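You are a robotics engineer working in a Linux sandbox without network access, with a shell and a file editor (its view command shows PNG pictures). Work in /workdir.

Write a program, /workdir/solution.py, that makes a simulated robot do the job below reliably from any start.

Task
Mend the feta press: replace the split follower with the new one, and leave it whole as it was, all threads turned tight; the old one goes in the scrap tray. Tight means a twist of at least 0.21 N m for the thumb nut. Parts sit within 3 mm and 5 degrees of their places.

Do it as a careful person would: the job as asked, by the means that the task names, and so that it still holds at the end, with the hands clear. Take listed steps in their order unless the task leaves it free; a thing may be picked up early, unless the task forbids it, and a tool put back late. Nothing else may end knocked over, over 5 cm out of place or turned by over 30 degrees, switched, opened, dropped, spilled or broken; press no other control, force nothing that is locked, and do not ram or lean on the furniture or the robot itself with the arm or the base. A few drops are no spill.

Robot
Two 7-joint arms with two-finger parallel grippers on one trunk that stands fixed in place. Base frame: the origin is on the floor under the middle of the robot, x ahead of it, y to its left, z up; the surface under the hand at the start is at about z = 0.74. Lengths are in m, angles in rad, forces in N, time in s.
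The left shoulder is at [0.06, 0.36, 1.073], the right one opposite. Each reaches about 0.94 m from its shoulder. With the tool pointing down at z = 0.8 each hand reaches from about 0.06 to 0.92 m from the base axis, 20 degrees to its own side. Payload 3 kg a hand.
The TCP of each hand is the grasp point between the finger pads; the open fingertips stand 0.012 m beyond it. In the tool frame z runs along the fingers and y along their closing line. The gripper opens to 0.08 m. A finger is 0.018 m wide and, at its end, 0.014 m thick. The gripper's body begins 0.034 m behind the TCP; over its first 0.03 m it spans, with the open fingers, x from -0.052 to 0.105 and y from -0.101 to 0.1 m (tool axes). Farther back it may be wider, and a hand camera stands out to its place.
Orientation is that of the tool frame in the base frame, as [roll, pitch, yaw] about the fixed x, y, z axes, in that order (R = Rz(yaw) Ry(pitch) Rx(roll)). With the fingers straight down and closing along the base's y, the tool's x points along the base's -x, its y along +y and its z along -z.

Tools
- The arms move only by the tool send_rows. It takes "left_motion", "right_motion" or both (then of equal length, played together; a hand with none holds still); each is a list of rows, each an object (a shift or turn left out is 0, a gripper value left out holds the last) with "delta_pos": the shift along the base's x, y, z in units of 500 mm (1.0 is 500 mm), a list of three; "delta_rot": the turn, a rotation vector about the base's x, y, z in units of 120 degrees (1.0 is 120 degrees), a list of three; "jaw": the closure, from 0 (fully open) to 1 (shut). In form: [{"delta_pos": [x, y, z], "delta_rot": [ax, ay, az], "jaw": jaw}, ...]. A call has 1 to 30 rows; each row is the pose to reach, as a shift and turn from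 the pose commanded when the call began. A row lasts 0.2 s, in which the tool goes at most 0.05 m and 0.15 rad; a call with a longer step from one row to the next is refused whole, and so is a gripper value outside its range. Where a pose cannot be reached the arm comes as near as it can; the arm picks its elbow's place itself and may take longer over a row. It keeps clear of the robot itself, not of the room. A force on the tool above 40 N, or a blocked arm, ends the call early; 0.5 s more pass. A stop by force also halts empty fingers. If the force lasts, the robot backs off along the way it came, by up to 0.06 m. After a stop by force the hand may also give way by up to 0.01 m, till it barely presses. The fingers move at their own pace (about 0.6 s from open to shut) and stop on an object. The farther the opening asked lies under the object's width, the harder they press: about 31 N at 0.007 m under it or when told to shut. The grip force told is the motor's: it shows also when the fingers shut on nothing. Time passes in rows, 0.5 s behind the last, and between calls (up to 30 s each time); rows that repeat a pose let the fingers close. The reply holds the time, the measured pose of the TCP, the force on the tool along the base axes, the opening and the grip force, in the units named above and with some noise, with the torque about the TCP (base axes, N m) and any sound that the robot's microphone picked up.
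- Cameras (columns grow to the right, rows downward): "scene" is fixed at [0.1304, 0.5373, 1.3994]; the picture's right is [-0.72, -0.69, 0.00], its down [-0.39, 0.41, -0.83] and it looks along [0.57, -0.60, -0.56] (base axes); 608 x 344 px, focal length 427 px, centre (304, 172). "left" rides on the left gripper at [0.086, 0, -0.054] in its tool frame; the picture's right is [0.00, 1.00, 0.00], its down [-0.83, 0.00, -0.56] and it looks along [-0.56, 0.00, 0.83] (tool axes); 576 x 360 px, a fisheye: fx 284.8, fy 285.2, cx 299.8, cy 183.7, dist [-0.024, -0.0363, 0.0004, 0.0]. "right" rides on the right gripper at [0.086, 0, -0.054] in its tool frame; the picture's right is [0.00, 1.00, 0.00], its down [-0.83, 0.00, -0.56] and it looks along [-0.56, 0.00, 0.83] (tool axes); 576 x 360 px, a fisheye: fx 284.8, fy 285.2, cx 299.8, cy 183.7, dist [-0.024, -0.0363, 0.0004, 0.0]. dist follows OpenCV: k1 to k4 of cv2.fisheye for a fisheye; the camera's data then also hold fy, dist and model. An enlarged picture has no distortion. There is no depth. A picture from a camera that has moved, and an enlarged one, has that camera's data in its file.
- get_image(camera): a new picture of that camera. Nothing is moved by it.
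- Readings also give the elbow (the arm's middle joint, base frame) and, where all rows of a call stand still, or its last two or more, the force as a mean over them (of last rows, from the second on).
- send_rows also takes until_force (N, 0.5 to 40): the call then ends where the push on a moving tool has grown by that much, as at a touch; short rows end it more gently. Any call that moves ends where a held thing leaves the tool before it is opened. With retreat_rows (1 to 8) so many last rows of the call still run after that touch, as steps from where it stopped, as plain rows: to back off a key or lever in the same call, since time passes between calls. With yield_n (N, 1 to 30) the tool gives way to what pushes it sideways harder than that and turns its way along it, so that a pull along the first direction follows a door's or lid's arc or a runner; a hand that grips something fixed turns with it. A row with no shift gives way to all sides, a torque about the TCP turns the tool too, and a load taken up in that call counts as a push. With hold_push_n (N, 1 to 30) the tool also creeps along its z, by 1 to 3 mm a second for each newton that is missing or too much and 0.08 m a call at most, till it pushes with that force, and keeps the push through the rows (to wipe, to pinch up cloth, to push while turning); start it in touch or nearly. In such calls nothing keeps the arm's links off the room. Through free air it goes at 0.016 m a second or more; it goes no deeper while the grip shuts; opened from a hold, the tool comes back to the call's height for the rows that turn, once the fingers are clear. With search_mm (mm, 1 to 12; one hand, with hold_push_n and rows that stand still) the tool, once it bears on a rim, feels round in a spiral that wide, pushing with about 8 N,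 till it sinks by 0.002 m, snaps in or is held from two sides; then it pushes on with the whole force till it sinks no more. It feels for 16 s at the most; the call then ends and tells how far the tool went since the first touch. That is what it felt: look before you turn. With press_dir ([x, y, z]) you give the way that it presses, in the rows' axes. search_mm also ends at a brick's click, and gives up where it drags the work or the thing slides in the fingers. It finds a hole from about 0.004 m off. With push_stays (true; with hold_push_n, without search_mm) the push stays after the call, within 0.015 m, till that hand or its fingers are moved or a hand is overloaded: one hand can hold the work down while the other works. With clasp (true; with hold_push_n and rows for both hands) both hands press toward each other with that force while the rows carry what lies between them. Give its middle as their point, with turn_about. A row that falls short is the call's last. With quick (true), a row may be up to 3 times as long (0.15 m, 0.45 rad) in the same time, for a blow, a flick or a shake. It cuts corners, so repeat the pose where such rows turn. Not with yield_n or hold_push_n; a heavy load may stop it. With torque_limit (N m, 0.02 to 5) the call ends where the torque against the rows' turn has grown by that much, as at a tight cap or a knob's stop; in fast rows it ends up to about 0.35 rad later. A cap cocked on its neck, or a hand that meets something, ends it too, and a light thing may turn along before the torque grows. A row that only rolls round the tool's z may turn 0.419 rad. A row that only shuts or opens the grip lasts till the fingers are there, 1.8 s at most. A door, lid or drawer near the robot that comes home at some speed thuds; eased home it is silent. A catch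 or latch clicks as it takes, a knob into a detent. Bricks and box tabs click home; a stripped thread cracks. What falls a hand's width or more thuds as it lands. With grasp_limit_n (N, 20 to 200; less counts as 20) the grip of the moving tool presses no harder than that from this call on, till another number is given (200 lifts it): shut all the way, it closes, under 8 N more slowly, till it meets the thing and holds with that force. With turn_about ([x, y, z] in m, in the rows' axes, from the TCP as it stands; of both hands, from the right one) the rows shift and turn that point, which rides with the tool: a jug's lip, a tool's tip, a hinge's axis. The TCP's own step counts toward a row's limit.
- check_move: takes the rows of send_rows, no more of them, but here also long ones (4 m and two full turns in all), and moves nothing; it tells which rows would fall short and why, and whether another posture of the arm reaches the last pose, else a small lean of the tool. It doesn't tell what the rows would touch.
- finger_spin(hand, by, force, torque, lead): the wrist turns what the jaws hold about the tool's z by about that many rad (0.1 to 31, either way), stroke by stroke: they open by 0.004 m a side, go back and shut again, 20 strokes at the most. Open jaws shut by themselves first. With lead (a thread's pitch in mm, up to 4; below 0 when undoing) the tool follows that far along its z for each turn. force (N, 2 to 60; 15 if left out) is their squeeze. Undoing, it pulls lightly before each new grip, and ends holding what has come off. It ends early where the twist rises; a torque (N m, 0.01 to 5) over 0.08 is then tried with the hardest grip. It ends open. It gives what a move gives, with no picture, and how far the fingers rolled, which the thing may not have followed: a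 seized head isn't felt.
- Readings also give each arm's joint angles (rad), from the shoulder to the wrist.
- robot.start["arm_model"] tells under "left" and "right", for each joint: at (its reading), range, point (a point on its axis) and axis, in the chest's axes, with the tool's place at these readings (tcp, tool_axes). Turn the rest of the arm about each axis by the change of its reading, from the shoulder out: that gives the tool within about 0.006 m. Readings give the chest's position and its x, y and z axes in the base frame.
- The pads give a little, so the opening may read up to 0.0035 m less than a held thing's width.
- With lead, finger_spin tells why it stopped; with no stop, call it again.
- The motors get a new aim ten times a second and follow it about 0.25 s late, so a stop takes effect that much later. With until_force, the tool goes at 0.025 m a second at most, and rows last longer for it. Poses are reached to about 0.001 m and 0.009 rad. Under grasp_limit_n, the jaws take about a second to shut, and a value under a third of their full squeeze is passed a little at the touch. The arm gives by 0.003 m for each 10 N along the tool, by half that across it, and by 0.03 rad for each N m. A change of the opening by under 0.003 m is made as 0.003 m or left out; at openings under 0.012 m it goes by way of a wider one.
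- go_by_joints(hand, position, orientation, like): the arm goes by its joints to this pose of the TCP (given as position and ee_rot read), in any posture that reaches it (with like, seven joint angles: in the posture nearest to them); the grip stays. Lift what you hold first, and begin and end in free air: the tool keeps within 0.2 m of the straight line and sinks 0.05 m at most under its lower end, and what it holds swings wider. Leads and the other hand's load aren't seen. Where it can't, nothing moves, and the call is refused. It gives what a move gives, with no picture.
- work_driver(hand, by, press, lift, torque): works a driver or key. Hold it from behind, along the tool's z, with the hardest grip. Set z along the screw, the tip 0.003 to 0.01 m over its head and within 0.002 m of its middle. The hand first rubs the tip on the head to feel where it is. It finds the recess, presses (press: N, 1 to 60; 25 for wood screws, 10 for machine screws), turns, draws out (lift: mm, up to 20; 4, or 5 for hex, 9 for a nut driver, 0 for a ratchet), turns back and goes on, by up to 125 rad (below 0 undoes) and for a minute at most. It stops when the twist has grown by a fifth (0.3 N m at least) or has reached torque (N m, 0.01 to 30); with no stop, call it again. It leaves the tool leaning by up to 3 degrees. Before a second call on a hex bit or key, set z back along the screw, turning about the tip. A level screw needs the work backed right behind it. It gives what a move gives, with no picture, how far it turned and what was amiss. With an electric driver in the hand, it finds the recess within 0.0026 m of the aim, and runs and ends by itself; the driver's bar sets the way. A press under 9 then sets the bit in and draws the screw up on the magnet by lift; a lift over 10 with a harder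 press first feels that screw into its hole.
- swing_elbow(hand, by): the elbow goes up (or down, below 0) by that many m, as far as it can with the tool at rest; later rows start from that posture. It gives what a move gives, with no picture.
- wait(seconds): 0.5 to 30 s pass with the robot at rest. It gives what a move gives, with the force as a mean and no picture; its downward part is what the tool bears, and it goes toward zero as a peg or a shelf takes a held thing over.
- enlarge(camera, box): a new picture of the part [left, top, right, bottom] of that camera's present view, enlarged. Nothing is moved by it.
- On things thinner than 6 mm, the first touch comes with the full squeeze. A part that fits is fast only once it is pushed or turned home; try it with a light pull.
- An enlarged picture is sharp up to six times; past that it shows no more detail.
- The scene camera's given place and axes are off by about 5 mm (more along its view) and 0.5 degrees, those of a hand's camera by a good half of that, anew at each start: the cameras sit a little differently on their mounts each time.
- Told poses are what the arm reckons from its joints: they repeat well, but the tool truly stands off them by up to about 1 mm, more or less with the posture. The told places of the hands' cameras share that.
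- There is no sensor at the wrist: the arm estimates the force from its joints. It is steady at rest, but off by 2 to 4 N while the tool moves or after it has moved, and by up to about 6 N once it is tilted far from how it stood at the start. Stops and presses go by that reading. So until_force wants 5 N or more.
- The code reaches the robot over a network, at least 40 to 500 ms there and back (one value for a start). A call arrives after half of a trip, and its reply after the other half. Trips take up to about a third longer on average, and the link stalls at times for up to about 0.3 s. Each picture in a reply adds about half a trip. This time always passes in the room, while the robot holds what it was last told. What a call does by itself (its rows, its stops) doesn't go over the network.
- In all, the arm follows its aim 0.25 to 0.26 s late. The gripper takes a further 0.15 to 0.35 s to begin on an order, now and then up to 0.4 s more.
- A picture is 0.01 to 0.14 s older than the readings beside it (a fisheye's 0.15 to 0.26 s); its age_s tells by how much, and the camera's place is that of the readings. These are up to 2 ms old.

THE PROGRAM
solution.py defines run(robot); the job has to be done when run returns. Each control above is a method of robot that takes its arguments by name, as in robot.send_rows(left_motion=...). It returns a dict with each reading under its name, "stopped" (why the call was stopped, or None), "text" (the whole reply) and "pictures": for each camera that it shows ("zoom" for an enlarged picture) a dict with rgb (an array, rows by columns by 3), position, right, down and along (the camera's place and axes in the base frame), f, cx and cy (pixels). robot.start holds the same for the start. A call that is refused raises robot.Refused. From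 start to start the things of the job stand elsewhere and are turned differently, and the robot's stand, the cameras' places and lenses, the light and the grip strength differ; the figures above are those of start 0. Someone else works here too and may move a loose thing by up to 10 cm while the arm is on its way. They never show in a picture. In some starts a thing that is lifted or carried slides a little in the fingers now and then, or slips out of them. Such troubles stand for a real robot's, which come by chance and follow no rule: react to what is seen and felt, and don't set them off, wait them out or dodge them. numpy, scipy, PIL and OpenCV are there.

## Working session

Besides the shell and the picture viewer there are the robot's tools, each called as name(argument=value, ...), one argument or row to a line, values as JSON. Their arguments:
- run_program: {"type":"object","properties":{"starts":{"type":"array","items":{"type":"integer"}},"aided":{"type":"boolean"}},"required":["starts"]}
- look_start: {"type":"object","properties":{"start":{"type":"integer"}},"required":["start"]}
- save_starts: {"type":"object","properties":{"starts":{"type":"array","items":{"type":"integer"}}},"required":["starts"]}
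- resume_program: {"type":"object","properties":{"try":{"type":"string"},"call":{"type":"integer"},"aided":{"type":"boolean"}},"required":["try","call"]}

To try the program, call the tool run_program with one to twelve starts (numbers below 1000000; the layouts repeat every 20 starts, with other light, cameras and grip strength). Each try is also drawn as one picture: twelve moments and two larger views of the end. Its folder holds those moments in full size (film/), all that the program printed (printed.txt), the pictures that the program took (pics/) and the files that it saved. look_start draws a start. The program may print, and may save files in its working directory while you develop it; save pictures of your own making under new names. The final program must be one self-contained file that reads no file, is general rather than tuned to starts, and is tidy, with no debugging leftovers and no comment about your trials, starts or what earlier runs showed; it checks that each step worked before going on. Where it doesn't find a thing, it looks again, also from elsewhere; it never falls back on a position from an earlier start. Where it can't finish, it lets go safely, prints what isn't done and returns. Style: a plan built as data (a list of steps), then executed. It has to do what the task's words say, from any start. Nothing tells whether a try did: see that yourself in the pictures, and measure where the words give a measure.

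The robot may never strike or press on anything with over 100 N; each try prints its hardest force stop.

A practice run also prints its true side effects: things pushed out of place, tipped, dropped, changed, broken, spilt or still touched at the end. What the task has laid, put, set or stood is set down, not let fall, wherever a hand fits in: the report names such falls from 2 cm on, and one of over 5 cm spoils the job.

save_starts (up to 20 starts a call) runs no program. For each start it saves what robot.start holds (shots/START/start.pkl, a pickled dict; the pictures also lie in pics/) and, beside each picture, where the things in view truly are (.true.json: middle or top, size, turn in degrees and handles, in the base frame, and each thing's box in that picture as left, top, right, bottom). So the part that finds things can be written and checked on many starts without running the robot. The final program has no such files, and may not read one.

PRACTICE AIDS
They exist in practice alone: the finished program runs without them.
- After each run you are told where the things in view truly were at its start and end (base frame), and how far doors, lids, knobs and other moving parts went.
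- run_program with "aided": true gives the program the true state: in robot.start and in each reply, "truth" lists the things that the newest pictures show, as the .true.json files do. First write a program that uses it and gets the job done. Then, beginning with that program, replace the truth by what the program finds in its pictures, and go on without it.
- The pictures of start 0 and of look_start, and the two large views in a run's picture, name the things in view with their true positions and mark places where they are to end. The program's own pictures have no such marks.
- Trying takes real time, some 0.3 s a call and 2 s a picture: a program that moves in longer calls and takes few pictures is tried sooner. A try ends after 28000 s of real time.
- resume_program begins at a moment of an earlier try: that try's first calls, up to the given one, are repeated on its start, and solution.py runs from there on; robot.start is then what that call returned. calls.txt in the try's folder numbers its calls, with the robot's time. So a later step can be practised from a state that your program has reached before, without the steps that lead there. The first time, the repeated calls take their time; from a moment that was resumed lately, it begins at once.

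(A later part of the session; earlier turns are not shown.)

```bash
cd /workdir && grep -B14 -A6 "TROUBLE.*fell short" runs/024_start135/log.txt | cut -c1-180; echo; grep -B16 -A14 "TROUBLE.*left spacer is not in the hand" runs/024_start140/log.txt | cut -c1-180; grep -h "topple\|STOP" runs/024*/log.txt | grep -v "changed by as much\|torque" | cut -c1-170 | head -30
```

```text
 603.0   #295 r n5  [487.9, -375.0, 957.1] y-2.68 e [-0.4, 0.7, 0.1] F [0.2, 2.9, -1.6] Tz 0.04 w29.5 j7 -2.04 
 608.2   #296 r n22  [433.1, -366.4, 957.3] y1.38 e [0.2, 0.4, 0.3] F [1.7, 0.7, -1.0] Tz 0.05 w29.5 j7 -0.93 
 613.4   #297 r n15  [398.3, -360.9, 956.9] y-0.06 e [0.6, 0.3, -0.1] F [0.8, 1.6, 0.2] Tz 0.11 w29.5 j7 -0.88 
 615.3   #298 r n6  [397.9, -360.9, 792.0] y-0.06 e [0.2, 0.3, 0.5] F [0.0, 2.3, -1.4] Tz 0.19 w29.5 j7 -1.60 
 615.3  GAUGE 079_r_right_nut OK 0.63/0.17 w0.30 [393.4, -359.8, 773.3] d [-0.5, 1.5, -0.1] yaw -1.0 tilt 18.8 grip [12.2, -0.1, 14.9] TRUE d[-0.0, 0.1, -0.1] tilt 18
 618.0   #300 r n6  [398.0, -362.2, 769.7] y-0.05 e [-0.2, 0.5, 0.1] F [1.7, 2.8, -0.8] Tz 0.04 w29.5 j7 -1.63 
 620.1   #301 r n7  [397.9, -362.6, 761.6] y-0.05 e [0.0, 0.0, 0.0] F [1.8, 2.0, 0.3] Tz 0.05 w29.5 j7 -1.64 STOP stopped in row 6 (right hand): the force on the tool changed by as
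 621.3   #302 r n0 o47 [398.0, -362.6, 761.6] y-0.05 e [0.1, 0.0, 0.0] F [1.6, 1.9, 0.2] Tz 0.05 w47.3 j7 -1.64 
 622.9   #303 r n4  [397.7, -362.0, 803.4] y-0.05 e [-0.2, 0.6, -0.2] F [-0.1, 1.0, -1.3] Tz 0.05 w47.3 j7 -1.58 
 622.9 TROUBLE Trouble('the right nut is not yet seen to stand upright') 
 622.9 STEP recover
 626.1   #305 r n5  [380.8, -363.5, 838.8] y-0.05 e [0.4, 0.7, -0.7] F [1.2, 0.8, -1.0] Tz 0.08 w47.3 j7 -1.54 
 631.0   #306 r n4  [380.3, -363.9, 954.7] y-0.05 e [-0.1, 0.3, -0.3] F [0.7, 2.4, -1.6] Tz 0.08 w47.3 j7 -2.60 
 632.8   #307 r n5 o80 [362.5, -362.9, 977.7] y-0.03 e [0.0, 0.0, 0.0] F [1.5, 1.5, 0.7] Tz 0.18 w80.0 j7 -2.80 STOP the hand fell short of its aim
 632.8 TROUBLE Trouble('the right hand was stopped: the hand fell short of its aim') 
 632.8 STEP recover
 635.1   #309 r n3  [362.6, -362.9, 978.9] y-0.03 e [0.0, 0.0, 0.0] F [0.8, 1.3, -0.3] Tz 0.13 w80.0 j7 -2.80 STOP the hand fell short of its aim
 640.7  UNWIND [419.9, -460.0, 1050.0] [-0.141, -0.522, -0.126, 2.642, -0.072, 1.018, -0.218]
 642.7   #311 r n5 o80 [333.0, -362.0, 1014.7] y0.00 e [-0.4, -0.5, -0.3] F [0.4, 1.1, -0.5] Tz 0.0 w80.0 j7 -0.02 
 642.7  GAUGE 081_r_right_nut OK 0.73/0.65 w0.30 [391.3, -362.0, 740.2] d [0.8, 0.6, 0.2] yaw -1.1 tilt 0.4  TRUE d[-1.7, 0.1, 0.2] tilt 0
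 642.7  SEEK 080_r_seek_right_nut True [391.3, -362.0, 740.2] cpu 16.5

1067.1  SEEK 141_l_seek_left_spacer True [622.9, 112.1, 760.1] cpu 5.3
1074.3   #486 l n4  [594.1, 122.4, 963.0] y0.00 e [-0.3, 0.4, -0.0] F [-1.5, -1.0, -0.4] Tz 0.19 w80.0 j7 0.58 
1074.3  GAUGE 143_l_left_spacer OK 0.69/0.52 w0.01 [626.0, 132.4, 760.1] d [1.6, 10.5, 11.1] yaw -97.5 tilt 88.4  TRUE d[-2.5, 0.6, 1.3] tilt 90
1088.6   #488 l n15 o34 [629.2, 149.7, 954.2] y1.40 e [0.2, 0.4, -0.8] F [-2.6, -1.8, -0.2] Tz 0.4 w33.7 j7 1.36 
1093.7   #489 l n22  [628.8, 149.6, 847.4] y1.40 e [-0.2, 0.3, -0.4] F [-0.4, -1.8, 0.8] Tz 0.32 w33.7 j7 1.31 
1096.3   #490 l n10  [628.8, 149.6, 803.4] y1.40 e [-0.2, 0.3, -0.6] F [-0.7, -0.2, 1.1] Tz 0.3 w33.7 j7 1.28 
1096.3  GAUGE 144_l_left_spacer OK 0.67/0.38 w0.02 [624.1, 111.9, 758.7] d [1.1, -0.8, -1.9] yaw 76.8 tilt 89.8  TRUE d[-1.6, -0.2, -0.3] tilt 90
1099.4   #492 l n10  [625.8, 128.3, 765.0] y1.40 e [-0.4, 0.5, -0.3] F [-1.4, -1.6, 1.2] Tz 0.32 w33.7 j7 1.28 
1099.4  GAUGE 145_l_left_spacer OK 0.76/0.63 w0.02 [624.4, 112.5, 758.8] d [0.3, 0.6, 0.1] yaw -96.9 tilt 91.5  TRUE d[-1.2, 0.4, -0.4] tilt 90
1100.8   #494 l n2  [625.8, 128.3, 765.1] y1.40 e [-0.8, -0.1, -0.2] F [-1.3, -1.7, 1.2] Tz 0.33 w33.7 j7 1.28 
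1101.9   #495 l n2  [627.4, 128.5, 765.1] y1.40 e [0.8, 0.1, -0.2] F [-1.6, -2.6, 1.3] Tz 0.26 w33.7 j7 1.28 
1102.9   #496 l n2  [626.2, 128.5, 765.0] y1.40 e [-0.4, 0.1, -0.3] F [-2.6, -1.8, -0.2] Tz 0.35 w33.7 j7 1.28 
1104.2   #497 l n0 o0 [626.2, 128.4, 764.9] y1.40 e [-0.4, 0.0, -0.4] F [-2.4, -1.6, -0.4] Tz 0.3 w19.8 j7 1.28 
1105.4   #498 l n3  [627.4, 135.5, 778.6] y1.40 e [-0.4, 0.0, 0.1] F [-2.3, -2.0, -1.8] Tz 0.26 w19.8 j7 1.30 
1105.4  GAUGE 146_l_left_spacer FAIL 0.41/0.23 w0.02 [624.0, 119.3, 773.2] d [-1.3, -0.4, 0.7] yaw 76.8 tilt 88.7 grip [12.0, 0.6, 12.6] TRUE d[-1.7, 0.2, -0.5] tilt 90
1105.4  GAUGE 147_l_left_spacer FAIL 0.32/0.22 w0.02 [625.3, 113.4, 789.7] d [-0.0, -6.2, 17.1] yaw 75.8 tilt 88.4 grip [24.7, -1.7, 0.9] TRUE d[0.6, -5.6, 17.0] tilt 90
1107.3 TROUBLE Trouble('the left spacer is not in the hand as it should be') 
1107.3 STEP recover
1110.6   #503 l n5  [630.5, 154.5, 813.6] y1.40 e [-0.5, 0.1, -0.0] F [-1.1, -2.1, -2.2] Tz 0.13 w19.8 j7 1.29 
1112.2   #504 l n5  [630.1, 154.8, 959.4] y1.40 e [-0.9, 0.4, 0.4] F [-2.0, -1.7, -1.7] Tz 0.32 w19.8 j7 1.36 
1112.2    HEARD ['heard: thud']
1115.3 TROUBLE Trouble('the left spacer has slipped from the left hand') 
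1115.3 STEP recover
1117.9   #507 l n0 o43 [512.6, 128.4, 959.3] y0.42 e [0.0, 0.2, -0.1] F [-0.1, 0.9, -0.3] Tz 0.12 w42.5 j7 1.09 
1120.3   #508 l n6 o80 [443.6, 123.7, 1015.1] y0.00 e [-0.9, -0.6, 0.1] F [-0.7, 0.1, -0.2] Tz 0.22 w80.0 j7 0.42 
1120.3  GAUGE 149_l_left_spacer OK 0.53/0.35 w0.12 [681.0, 31.0, 780.0] d [0.4, -8.7, 11.0] yaw -96.3 tilt 91.0  TRUE d[210.1, 248.8, 29.8] tilt 180
1120.3  SEEK 148_l_seek_left_spacer True [685.3, 50.6, 779.6] cpu 5.4
1128.3   #511 l n7  [653.2, 41.0, 962.9] y0.00 e [0.1, 0.2, -0.1] F [-1.4, 0.5, -0.4] Tz 0.18 w80.0 j7 0.66 
1128.3  GAUGE 150_l_left_spacer FAIL 0.21/0.02 w0.27 [680.9, 33.8, 780.0] d [-2.2, -7.0, 11.0] yaw -29.0 tilt 90.1  TRUE d[205.8, 251.6, 30.0] tilt 180
1132.2   #513 l n13 o80 [506.3, 184.3, 1015.3] y-1.60 e [0.1, 0.0, 0.3] F [-1.2, 0.0, 0.2] Tz 0.11 w80.0 j7 -1.31 
1132.2  SEEK 151_l_seek_left_spacer False  cpu 4.4
 632.8   #307 r n5 o80 [362.5, -362.9, 977.7] y-0.03 e [0.0, 0.0, 0.0] F [1.5, 1.5, 0.7] Tz 0.18 w80.0 j7 -2.80 STOP the hand fell short of its aim
 635.1   #309 r n3  [362.6, -362.9, 978.9] y-0.03 e [0.0, 0.0, 0.0] F [0.8, 1.3, -0.3] Tz 0.13 w80.0 j7 -2.80 STOP the hand fell short of its aim
1049.3   #535 r n6  [353.7, -370.2, 940.0] y-0.00 e [0.0, 0.0, 0.0] F [2.0, 1.2, -1.9] Tz -0.11 w29.5 j7 -0.91 STOP the hand fell short of its aim
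1057.6   #540 r n6  [353.5, -370.3, 940.0] y-0.00 e [0.0, 0.0, 0.0] F [1.7, -1.0, -1.9] Tz -0.03 w29.5 j7 -0.92 STOP the hand fell short of its aim
1066.0   #545 r n6  [354.0, -369.9, 940.1] y-0.00 e [0.0, 0.0, 0.0] F [2.3, 0.9, -0.8] Tz -0.05 w29.5 j7 -0.91 STOP the hand fell short of its aim
1074.6   #550 r n6  [354.1, -370.3, 938.7] y-0.01 e [0.0, 0.0, 0.0] F [0.7, -0.3, -2.0] Tz 0.05 w29.5 j7 -0.91 STOP the hand fell short of its aim
1082.9   #555 r n6  [354.6, -370.9, 940.2] y-0.00 e [0.0, 0.0, 0.0] F [2.8, 0.8, -1.1] Tz 0.07 w29.5 j7 -0.92 STOP the hand fell short of its aim
1091.3   #560 r n6  [353.6, -370.9, 939.8] y-0.00 e [0.0, 0.0, 0.0] F [1.5, -0.2, -0.8] Tz -0.02 w29.5 j7 -0.92 STOP the hand fell short of its aim
1099.8   #565 r n6  [353.6, -370.5, 939.5] y-0.00 e [0.0, 0.0, 0.0] F [0.8, -0.1, -1.5] Tz -0.01 w29.5 j7 -0.92 STOP the hand fell short of its aim
1108.2   #570 r n6  [353.5, -370.6, 940.1] y-0.00 e [0.0, 0.0, 0.0] F [2.3, -0.5, -1.2] Tz 0.07 w29.5 j7 -0.92 STOP the hand fell short of its aim
1109.5   #571 r n22  [355.6, -370.5, 930.1] y-0.00 e [0.0, 0.0, 0.0] F [1.8, 0.2, -1.1] Tz 0.08 w29.5 j7 -0.92 STOP the hand fell short of its aim
 783.0   #428 l n6  [643.2, 57.2, 904.8] y0.40 e [0.0, 0.0, 0.0] F [-1.8, 0.0, 3.5] Tz 0.08 w29.3 j7 0.39 STOP stopped in row 5 (left hand): the force on the tool passed 
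 821.4   #451 l n6  [644.6, 56.3, 906.1] y0.40 e [0.0, 0.0, 0.0] F [-1.5, -1.1, 1.1] Tz 0.13 w29.3 j7 0.43 STOP stopped in row 5 (left hand): the force on the tool passed
 860.8   #475 l n5  [646.9, 55.5, 903.8] y0.40 e [0.0, 0.0, 0.0] F [-3.0, -1.2, 7.1] Tz 0.06 w29.3 j7 0.42 STOP stopped in row 5 (left hand): the force on the tool passed
 900.8   #498 l n6  [645.7, 56.1, 903.6] y0.39 e [0.0, 0.0, 0.0] F [-2.8, -2.4, 5.9] Tz 0.14 w29.3 j7 0.42 STOP stopped in row 6 (left hand): the force on the tool passed
 804.0   #346 r n7  [470.4, -283.8, 762.1] y0.02 e [0.0, 0.0, 0.0] F [-0.2, 0.4, 0.4] Tz 0.04 w29.1 j7 0.31 STOP the hand fell short of its aim
```

```bash
cd /workdir && timeout 500 python3 fake.py 2>&1 | cut -c1-200 | tail -40
```

```text
l left nut [0.39, 0.4] y-0.1 l0.0>y0.0; Trouble: the left nut has slipped from the left hand
l left nut [0.35, 0.36] y-2.6 l0.9>y-1.7;   let go at tilt 100 -> 90
Trouble: the left nut is not yet seen to stand upright
l left nut [0.35, 0.36] y-1.7 l0.8>y-1.7;   let go at tilt 18 -> 0
Trouble: the left nut is not yet seen to stand upright
l left nut [0.35, 0.36] y0.0 l0.2>y0.0; l right nut [0.39, -0.08] y-0.0 l0.0>y0.0; l right spa [0.39, 0.0] y0.0 l0.0>y0.0; Trouble: the right spacer has slipped from the left hand
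l right spa [0.35, 0.04] y0.3 l0.5>y0.0;   let go at tilt 36 -> 0
Trouble: the right spacer is not yet seen to stand upright
l right spa [0.35, 0.04] y0.0 l0.0>y0.0; l left spac [0.39, 0.32] y0.0 l0.0>y0.0; l crossbar [0.39, 0.18] y-1.4 l0.0>y-1.6; l split fol [0.61, 0.35] y0.0 l0.0>y0.3; l left nut [0.35, 0.36] y0.0 l0.2>y
l left nut [0.35, 0.36] y0.0 l0.3>y0.0; l left nut [0.35, 0.36] y0.0 l0.3>y0.0; l left nut [0.35, 0.36] y0.0 l0.2>y0.0; Trouble: the left nut cannot be brought to its place
l left nut [0.35, 0.36] y0.0 l0.3>y0.0; l left nut [0.35, 0.36] y0.0 l0.2>y0.0; l left nut [0.35, 0.36] y0.0 l0.3>y0.0; Trouble: the left nut cannot be brought to its place
l left nut [0.35, 0.36] y0.0 l0.3>y0.0; l left nut [0.35, 0.36] y0.0 l0.2>y0.0; l left nut [0.35, 0.36] y0.0 l0.3>y0.0; Trouble: the left nut cannot be brought to its place
Not done: screw on the left thumb nut; tighten the left thumb nut; tighten the right thumb nut; take the hands away.
t 1235 calls 533 pics 213 cpu 80 [191.0, 0.0, 0.0, 0.0, 312.5, 0.0, 0.0]
r left nut [0.4, 0.12] y0.1 l0.0>y-0.0; Trouble: the left nut has slipped from the right hand
r left nut [0.36, 0.08] y-0.2 l0.2>y-0.0; r right nut [0.4, -0.36] y0.1 l0.0>y-0.0; Trouble: the right nut has slipped from the right hand
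r right nut [0.36, -0.4] y0.3 l0.5>y1.4; r right spa [0.4, -0.28] y0.0 l0.0>y-0.0; r left spac [0.4, 0.04] y0.0 l0.0>y-0.0; r crossbar [0.4, -0.12] y1.9 l0.0>y1.6; Trouble: the crossbar has slipped fr
r crossbar [0.34, -0.12] y-0.6 l0.0>y1.6; l split fol [0.62, 0.11] y0.0 l0.0>y0.0; Trouble: the new follower has slipped from the right hand
r new follo [0.37, -0.5] y2.0 l1.1>y0.6; r right nut [0.36, -0.4] y1.5 l0.2>y1.5; r right nut [0.36, -0.4] y1.5 l0.2>y1.5; r right nut [0.36, -0.4] y1.5 l0.2>y1.5; Trouble: the right nut cannot be bro
r right nut [0.36, -0.4] y1.5 l0.2>y1.5; r right nut [0.36, -0.4] y1.5 l0.2>y1.5; r right nut [0.36, -0.4] y1.5 l0.2>y1.5; Trouble: the right nut cannot be brought to its place
r right nut [0.36, -0.4] y1.5 l0.2>y1.5; r right nut [0.36, -0.4] y1.5 l0.2>y1.5; r right nut [0.36, -0.4] y1.5 l0.2>y1.5; Trouble: the right nut cannot be brought to its place
r right nut [0.36, -0.4] y1.5 l0.2>y1.5; r right nut [0.36, -0.4] y1.5 l0.2>y1.5; r right nut [0.36, -0.4] y1.5 l0.2>y1.5; Trouble: the right nut cannot be brought to its place
Not done: screw on the right thumb nut; screw on the left thumb nut; tighten the left thumb nut; tighten the right thumb nut; take the hands away.
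t 1083 calls 474 pics 195 cpu 65 [241.6, 0.0, 0.0, 0.0, 280.0, 0.0, 353.0]
l left nut [0.49, 0.27] y-0.1 l0.0>y0.0; Trouble: the left nut has slipped from the left hand
Trouble: the fingers missed the left nut
Trouble: the fingers missed the left nut
Trouble: the fingers missed the left nut
Trouble: the fingers missed the left nut
Trouble: the fingers missed the left nut
l left nut [0.45, 0.23] y-1.5 l0.2>y0.0;   let go at tilt 123 -> 180
Trouble: the left nut is not yet seen to stand upright
l left nut [0.45, 0.23] y0.0 l0.8>y0.0;   let go at tilt 108 -> 90
Trouble: the left nut is not yet seen to stand upright
l left nut [0.45, 0.23] y0.0 l0.8>y0.0;   let go at tilt 18 -> 0
Trouble: the left nut is not yet seen to stand upright
Not done: unscrew the left thumb nut; unscrew the right thumb nut; take off the right spacer; take off the left spacer; take off the crossbar; put the split follower in the scrap tray; put the new fol
t 511 calls 196 pics 73 cpu 67 [0.0, 251.1, 0.0, 0.0, 336.2, 0.0, 0.0]
l left nut [0.4, 0.38] y-0.1 l0.0>y0.0; l right nut [0.4, -0.1] y-0.1 l0.0>y0.0; l right spa [0.41, -0.02] y0.0 l0.0>y0.0; l left spac [0.41, 0.3] y0.0 l0.0>y0.0; l crossbar [0.38, 0.14] y-2.0 l0.0>y-
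t 1031 calls 475 pics 151 cpu 14 [209.5, 0.0, 0.0, 0.0, 0.0, 0.0, 0.0]
```

```bash
cd /workdir; ls; ls src; wc -l src/*; grep -n "def berth" -A60 src/* | head -150
```

```text
aided1.py
aided2.py
build.sh
chaos.py
chaos_fixed.py
clean.py
dev.py
drill.py
e1.py
e2.py
e3.py
e4.py
e5.py
e6.py
exp1.py
f1.py
fake.py
head1.py
lib.py
m.py
mont.py
mounts.pkl
o1.txt
o2.txt
off.py
p30.py
p31.py
p32.py
p40.py
p50.py
p51.py
p52.py
p53.py
p54.py
p55.py
p56.py
p57.py
p58.py
pics
pl.sh
res.py
runs
shots
solution.py
src
src_v1
src_v2
src_v3
src_v4
src_v5
src_v6
src_v7
src_v8
start0
sub.py
t1.py
t10.py
t11.py
t12.py
t13.py
t14.py
t15.py
t16.py
t17.py
t18.py
t19.py
t2.py
t20.py
t21.py
t22.py
t23.py
t24.py
t25.py
t26.py
t27.py
t28.py
t29.py
t3.py
t30.py
t31.py
t32.py
t33.py
t34.py
t35.py
t36.py
t37.py
t38.py
t4.py
t5.py
t6.py
t7.py
t8.py
t8b.py
t9.py
tab.py
v
vis.py
a_head.py
b_shapes.py
c_models.py
d_vision.py
e_arm.py
f_scene.py
g_job.py
h_plan.py
   77 src/a_head.py
  129 src/b_shapes.py
   66 src/c_models.py
  147 src/d_vision.py
  227 src/e_arm.py
  260 src/f_scene.py
  657 src/g_job.py
   57 src/h_plan.py
 1620 total
src/g_job.py:327:    def berth(self, arm):
src/g_job.py-328-        """A free place for the held thing on the table in front of the board."""
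src/g_job.py-329-        thing, board = arm.held, self.scene.board.pose
src/g_job.py-330-        front = BOARD.shape.solids[0].half[0] + 0.04 + np.min(thing.kind.shape.solids[0].half)
src/g_job.py-331-        wish = np.clip(board.inverse()(self.scene.base.pose.p)[1] + thing.berth, -0.3, 0.34)
src/g_job.py-332-        outline = thing.kind.shape.outline(Pose(np.zeros(3)), -UP)[0]
src/g_job.py-333-        for nearer, aside in sorted(grid(np.arange(0, 0.11, 0.02), np.arange(-0.3, 0.31, 0.02)), key=np.linalg.norm):
src/g_job.py-334-            place = board * Pose(np.array([-front - nearer, wish + aside, 0.0]))
src/g_job.py-335-            if (arm.stretch(place.p) < REACH - 0.02 and all(gap(place.p, p) > 0.05 for p in self.blocked_places)
src/g_job.py-336-                    and self.scene.clearance(place(outline), thing) > 0.03):
src/g_job.py-337-                tool = self.carrying(arm, place, self.best_yaw(arm, place))
src/g_job.py-338-                if self.room(thing, tool) > 0.012 and not arm.overreach(tool):
src/g_job.py-339-                    return place
src/g_job.py-340-        raise Trouble(f"there is no free place for the {thing.name}")
src/g_job.py-341-
src/g_job.py-342-    def fetch(self, thing, goal):
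src/g_job.py-343-        """Get the thing squarely into a hand that reaches the goal, by way of the table if need be."""
src/g_job.py-344-        for _ in range(3):
src/g_job.py-345-            arm = self.nearest(thing.pose.p, goal)
src/g_job.py-346-            if max(arm.stretch(thing.pose.p), arm.stretch(goal)) > REACH:
src/g_job.py-347-                arm, thing.berth = self.nearest(thing.pose.p), 0.0
src/g_job.py-348-            self.pick(self.use(arm), thing)
src/g_job.py-349-            if arm.stretch(goal) <= REACH and arm.grip.tilt > np.pi - 0.15 and abs(arm.grip.p[0]) < 0.012:
src/g_job.py-350-                return arm
src/g_job.py-351-            self.set_down(arm, self.berth(arm))
src/g_job.py-352-        raise Trouble(f"the {thing.name} cannot be brought to its place")
src/g_job.py-353-
src/g_job.py-354-    # -------- fitting parts
src/g_job.py-355-
src/g_job.py-356-    def entry(self, thing):
src/g_job.py-357-        """The height at which the part's foot meets the hoop or the studs."""
src/g_job.py-358-        return self.scene.base.pose.p[2] + (self.scene.hoop.seat[2] + HOOP.height if thing.kind is FOLLOWER
src/g_job.py-359-                                            else BASE.height)
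src/g_job.py-360-
src/g_job.py-361-    def measure_base(self, arm, offsets, yaw):
src/g_job.py-362-        """Fix the press's pose by its two studs, each seen at its offset from the tool."""
src/g_job.py-363-        scene = self.scene
src/g_job.py-364-        left, right = [self.sight(arm, stud, offset, yaw) for stud, offset in zip(scene.studs.values(), offsets)]
src/g_job.py-365-        if abs(gap(left, right) - 2 * STUD_SPAN * MM) > 2.5 * MM:
src/g_job.py-366-            raise Trouble("the press was moved between the looks at its studs")
src/g_job.py-367-        scene.put(scene.base, Pose(at_height((left + right) / 2, scene.base.pose.p[2]),
src/g_job.py-368-                                   turn(np.arctan2(right[0] - left[0], left[1] - right[1]))))
src/g_job.py-369-
src/g_job.py-370-    def measure_seat(self, arm, thing, yaw):
src/g_job.py-371-        """Where the held part has to go, from a look at the hoop or the studs beside it."""
src/g_job.py-372-        scene, above = self.scene, self.cruise(arm) - self.entry(thing)
src/g_job.py-373-        if thing.kind is FOLLOWER:
src/g_job.py-374-            return Pose(self.sight(arm, scene.hoop, [0.05, 0, above], yaw))
src/g_job.py-375-        if thing.kind is BAR:
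src/g_job.py-376-            self.measure_base(arm, [[0.03, np.sign(down(yaw)[0, 1]) * 0.045, above]] * 2, yaw)
src/g_job.py-377-            return scene.seat_of(thing)
src/g_job.py-378-        stud = min(scene.studs.values(), key=lambda stud: gap(stud.seat, thing.seat))
src/g_job.py-379-        tip = self.sight(arm, stud, [0, 0, thing.kind.grip + 0.022], yaw)
src/g_job.py-380-        return Pose(at_height(tip, scene.landing_of(thing).p[2]))
src/g_job.py-381-
src/g_job.py-382-    def insert(self, arm, seat, yaw):
src/g_job.py-383-        """Lower the held part into its seat; where it lands on the rim, try a little to the side."""
src/g_job.py-384-        thing = arm.held
src/g_job.py-385-        depth = self.entry(thing) - seat.p[2]
src/g_job.py-386-        for probe in PROBES:
src/g_job.py-387-            self.check_hold(arm)
```

```bash
cd /workdir; cat src/a_head.py src/e_arm.py
```

```text
"""Mend the feta press: swap its split follower for the new one and put it together again.

Parts are found by fitting the outlines of simple solid models to the edges in the hand
cameras' pictures. The job is the list PLAN at the end of this file; every step checks its result.
Lengths are in m, except in the part models, which are written in mm.
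"""
from dataclasses import dataclass, field, replace
from functools import cached_property

import cv2
import numpy as np
from scipy.spatial.transform import Rotation

cv2.setNumThreads(1)

MM = 0.001
UP = np.array([0.0, 0.0, 1.0])


class Trouble(Exception):
    """A step did not work out; it may be tried again."""


def turn(yaw):
    return Rotation.from_rotvec(yaw * UP).as_matrix()


def rotvec(matrix):
    return Rotation.from_matrix(matrix).as_rotvec()


def spin(vector):
    return Rotation.from_rotvec(vector).as_matrix()


def wrap(angle, period=2 * np.pi):
    return (angle + period / 2) % period - period / 2


def gap(a, b):
    """Level distance between two points."""
    return float(np.hypot(a[0] - b[0], a[1] - b[1]))


def at_height(point, z):
    return np.array([point[0], point[1], z])


def grid(*ticks):
    return np.stack(np.meshgrid(*ticks), -1).reshape(-1, len(ticks))


@dataclass
class Pose:
    p: np.ndarray
    R: np.ndarray = field(default_factory=lambda: np.eye(3))

    def __call__(self, points):
        return np.asarray(points) @ self.R.T + self.p

    def __mul__(self, other):
        return Pose(self(other.p), self.R @ other.R)

    def inverse(self):
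        return Pose(-self.R.T @ self.p, self.R.T)

    def shifted(self, by):
        return Pose(self.p + by, self.R)

    @property
    def yaw(self):
        return float(np.arctan2(self.R[1, 0], self.R[0, 0]))

    @property
    def tilt(self):
        return float(np.arccos(np.clip(self.R[2, 2], -1, 1)))



# ---------------------------------------------------------------- moving

FULL_OPENING = 0.08
FINGERTIP = 0.012
REACH = 0.765
CRAMPED = 0.305
ACROSS = 0.45
MIDDLE_YAW = -1.27
PALM = [grid(np.linspace(-x, x, count), np.linspace(-101, 101, 45), [z])
        for x, count, z in ((21, 10, -34), (24, 2, -52), (27, 2, -70), (30, 2, -88), (32, 2, -106))]
BOSS = grid(np.linspace(-52, -28, 6), np.linspace(-17, 17, 8), [-44, -62, -81])
CAMERA = grid(np.linspace(36, 108, 16), np.linspace(-14, 14, 7), [-48, -81])
WRIST = grid(np.linspace(-48, 48, 8), np.linspace(-60, 60, 10), [-110, -145, -180])
HAND_BODY = np.vstack([*PALM, BOSS, CAMERA, WRIST])


def down(yaw=0.0, lean=0.0):
    """The tool pointing down. At yaw 0 its camera is on the robot's side; a lean raises the camera."""
    return turn(yaw) @ np.diag([-1.0, 1.0, -1.0]) @ spin([0, lean, 0])


def skimming(lean):
    """The TCP's height over the ground when the fingertips just clear it."""
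    return FINGERTIP * np.cos(lean) + (9 * abs(np.sin(lean)) + 1.5) * MM


def heading(tool):
    return wrap(tool.yaw + np.pi)


def hand_shape(opening):
    """Fingers and palm in the tool's frame, as they stand in the camera's way."""
    half = opening / 2 / MM
    return Shape([box(20, 16, -10, 12.5, y=side * (half + 7.5)) for side in (1, -1)]
                 + [box(24, 30, -40, -10, y=side * (half + 16)) for side in (1, -1)]
                 + [box(66, 202, -64, -34)])


def hand_points(opening):
    """Points on the hand, in the tool's frame."""
    finger = np.vstack([grid([-9, 0, 9], [0, 7, 14], [12]), grid([-10, 0, 10], [5, 13, 21], [-10]),
                        grid([-11, 0, 11], [11, 19, 27], [-20])]) + [0, opening / 2 / MM, 0]
    return MM * np.vstack([finger, finger * [1, -1, 1], HAND_BODY])


class Arm:
    """One arm with its camera.

    aim: the pose last commanded. grip: the held thing's pose in the tool. strained: its posture has hindered it.
    """

    def __init__(self, robot, hand):
        self.robot, self.hand, self.reply = robot, hand, robot.start
        self.side = 1 if hand == "left" else -1
        model = robot.start["arm_model"][hand]
        self.shoulder = np.array(model["point"][0])
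        self.wrist_middle = np.mean(model["range"][6])
        self.aim = self.tool
        self.lens = robot.start["pictures"][hand]
        self.camera = self.tool.inverse() * View(self.lens).camera
        self.mount = np.zeros(6)
        self.held = self.grip = None
        self.strained = False

    def read(self, name):
        return np.array(self.reply[f"{self.hand}_{name}"])

    @property
    def tool(self):
        return Pose(self.read("position"), Rotation.from_euler("xyz", self.read("ee_rot")).as_matrix())

    @property
    def opening(self):
        return float(self.read("grip_width"))

    @property
    def yaw(self):
        return heading(self.aim)

    @property
    def middle_yaw(self):
        """The yaw at which the wrist joint stands in the middle of its range."""
        return self.yaw + self.side * (self.wrist_middle - self.read("joint angles")[6])

    def stretch(self, point):
        """How far the arm has to reach for the point; a way across the trunk to the other arm counts for more."""
        return gap(self.shoulder, point) + 5 * max(0.0, -self.side * point[1] - ACROSS * point[0])

    def within_reach(self, point):
        """The point, drawn away from the trunk and the other arm, and to a workable distance from the shoulder."""
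        x = max(point[0], 0.28)
        point = np.array([x, self.side * max(self.side * point[1], -ACROSS * x), point[2]])
        out = gap(point, self.shoulder)
        return point + at_height(point - self.shoulder, 0) * (np.clip(out, CRAMPED, REACH) / out - 1)

    def overreach(self, tool):
        """By how much the wrist would be too far from the shoulder, or too near it, with the tool at this pose."""
        out = gap(tool(-0.2 * UP), self.shoulder)
        return max(0.0, out - REACH, CRAMPED - out)

    def send(self, steps, opening=None, **options):
        """One call: first the fingers, then the (shift, turn) steps from the aim. Returns why it fell short."""
        rows = [] if opening is None else [{"jaw": float(np.clip(1 - opening / FULL_OPENING, 0, 1))}]
        rows += [{"delta_pos": (shift / 0.5).tolist(), "delta_rot": (swing / np.radians(120)).tolist()}
                 for shift, swing in steps]
        self.reply = self.robot.send_rows(**{f"{self.hand}_motion": rows}, **options)
        if steps:
            self.aim = Pose(self.aim.p + steps[-1][0], spin(steps[-1][1]) @ self.aim.R)
        stopped = self.reply["stopped"]
        if not stopped and np.linalg.norm(self.tool.p - self.aim.p) > 8 * MM:
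            stopped, self.strained = "the hand fell short of its aim", True
        if stopped:
            self.aim = self.tool
        self.feel_load()
        return stopped

    def feel_load(self):
        """Note it if the held thing is gone."""
        if self.held and self.opening < 8 * MM:
            thing, self.held = self.held, None
            thing.pose, thing.astray, thing.fell = self.tool * self.grip, True, True
            raise Trouble(f"the {thing.name} has slipped from the {self.hand} hand")

    def go(self, target, opening=None, step=0.04, **options):
        """Move straight to the target, turning the way that the wrist joint allows."""
        start = self.aim
        twist = wrap(heading(target) - self.side * MIDDLE_YAW) - wrap(heading(start) - self.side * MIDDLE_YAW)
        shift, swing = target.p - start.p, rotvec(start.R.T @ turn(-twist) @ target.R)
        count = int(np.ceil(max(1, np.linalg.norm(shift) / step, (abs(twist) + np.linalg.norm(swing)) / 0.14)))
        path = [Pose(start.p + share * shift, turn(share * twist) @ start.R @ spin(share * swing))
                for share in np.arange(1, count + 1) / count]
        for first in range(0, count, 22):
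            steps = [(pose.p - self.aim.p, rotvec(pose.R @ self.aim.R.T)) for pose in path[first:first + 22]]
            steps += steps[-1:] * (first + 22 >= count)
            stopped = self.send(steps, None if first else opening, **options)
            if stopped:
                return stopped
        if np.linalg.norm(self.tool.p - self.aim.p) > 2 * MM:
            self.aim = self.tool
        return None

    def move(self, target, opening=None, **options):
        """As go, where nothing ought to be met."""
        stopped = self.go(target, opening, **options)
        if stopped:
            raise Trouble(f"the {self.hand} hand was stopped: {stopped}")

    def unwind(self, target):
        """Go to the target by the joints, into a posture like that at the start."""
        self.reply = self.robot.go_by_joints(hand=self.hand, position=target.p.tolist(),
                                             orientation=Rotation.from_matrix(target.R).as_euler("xyz").tolist(),
                                             like=list(self.robot.start[f"{self.hand}_joint angles"]))
        self.aim, self.strained = self.tool, False
        self.feel_load()

    def rise(self, by, **options):
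        self.move(self.aim.shifted(by * UP), **options)

    def settle(self, target, tolerance=0.4 * MM):
        """Move to the target and trim away what the joints' readings show to be left."""
        for _ in range(3):
            self.move(target)
            miss, skew = self.tool.p - target.p, rotvec(self.tool.R @ target.R.T)
            if np.hypot(*miss[:2]) < tolerance and np.linalg.norm(skew) < 0.012:
                return
            self.aim = Pose(target.p + 0.7 * miss, spin(0.7 * skew) @ target.R)
        self.aim = target

    def roll(self, by, rise=0.0, opening=None, rate=0.4, **options):
        """Turn about the tool's own axis, anticlockwise as seen from above."""
        count = int(np.ceil(abs(by) / rate)) or 1
        axis = -self.aim.R[:, 2]
        return self.send([(share * rise * axis, share * by * axis) for share in np.arange(1, count + 1) / count],
                         opening, **options)

    def fingers(self, opening, **options):
        self.send([], opening, **options)

    def pause(self):
        self.reply = self.robot.wait(seconds=0.5)
        self.feel_load()

    def steady(self, name):
        """The upright part of the force or the torque, with the arm at rest."""
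        readings = []
        for _ in range(3):
            self.pause()
            readings.append(self.read(name)[2])
        return float(np.mean(readings))

    def look(self):
        return View(self.robot.get_image(camera=self.hand)["pictures"][self.hand], self.mount)

    def look_closely(self, points, margin):
        """An enlarged view of the points and so much round them, or None if they are out of sight."""
        camera = self.tool * self.camera
        axes = dict(zip(("right", "down", "along"), camera.R.T))
        wide = View({**self.lens, "position": camera.p, **axes}, self.mount)
        pixels, border = wide.project(points), margin / wide.pixel_size(points.mean(0))
        low, high = pixels.min(0) - border, pixels.max(0) + border
        middle, half = (low + high) / 2, max(40, (high - low).max() / 2)
        size = wide.picture["rgb"].shape[1::-1]
        low, high = np.maximum(middle - half, 0), np.minimum(middle + half, size)
        if (high - low).min() < 40:
            return None
        reply = self.robot.enlarge(camera=self.hand, box=[int(edge) for edge in (*low, *high)])
        return View(reply["pictures"]["zoom"], self.mount)

    def calibrate(self, views, points, height):
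        """Correct the camera's mount from views of one point of known height, seen at these places."""
        rows, misses = [], []
        for view, point in zip(views, points):
            ray = (point - view.eye) / np.linalg.norm(point - view.eye)
            weight = (np.eye(3) - np.outer(ray, ray)) / (0.25 * MM) + np.outer(ray, ray) / MM
            swing = np.cross(np.eye(3), view.camera.inverse()(point)).T
            rows.append(weight @ np.c_[view.camera.R, view.camera.R @ swing, -np.eye(3)])
            misses.append(-weight @ point)
        prior = np.diag([1 / 0.003] * 3 + [1 / 0.005] * 3 + [0, 0, 1 / 0.0003])
        matrix = np.vstack([*rows, prior])
        wanted = np.concatenate([*misses, prior @ np.r_[-self.mount, 0, 0, height]])
        solution = np.linalg.lstsq(matrix, wanted, rcond=None)[0]
        if np.abs(matrix @ solution - wanted).max() > 8:
            raise Trouble(f"the {self.hand} camera's views do not agree")
        self.mount = self.mount + solution[:6]
        return solution[6:]
```

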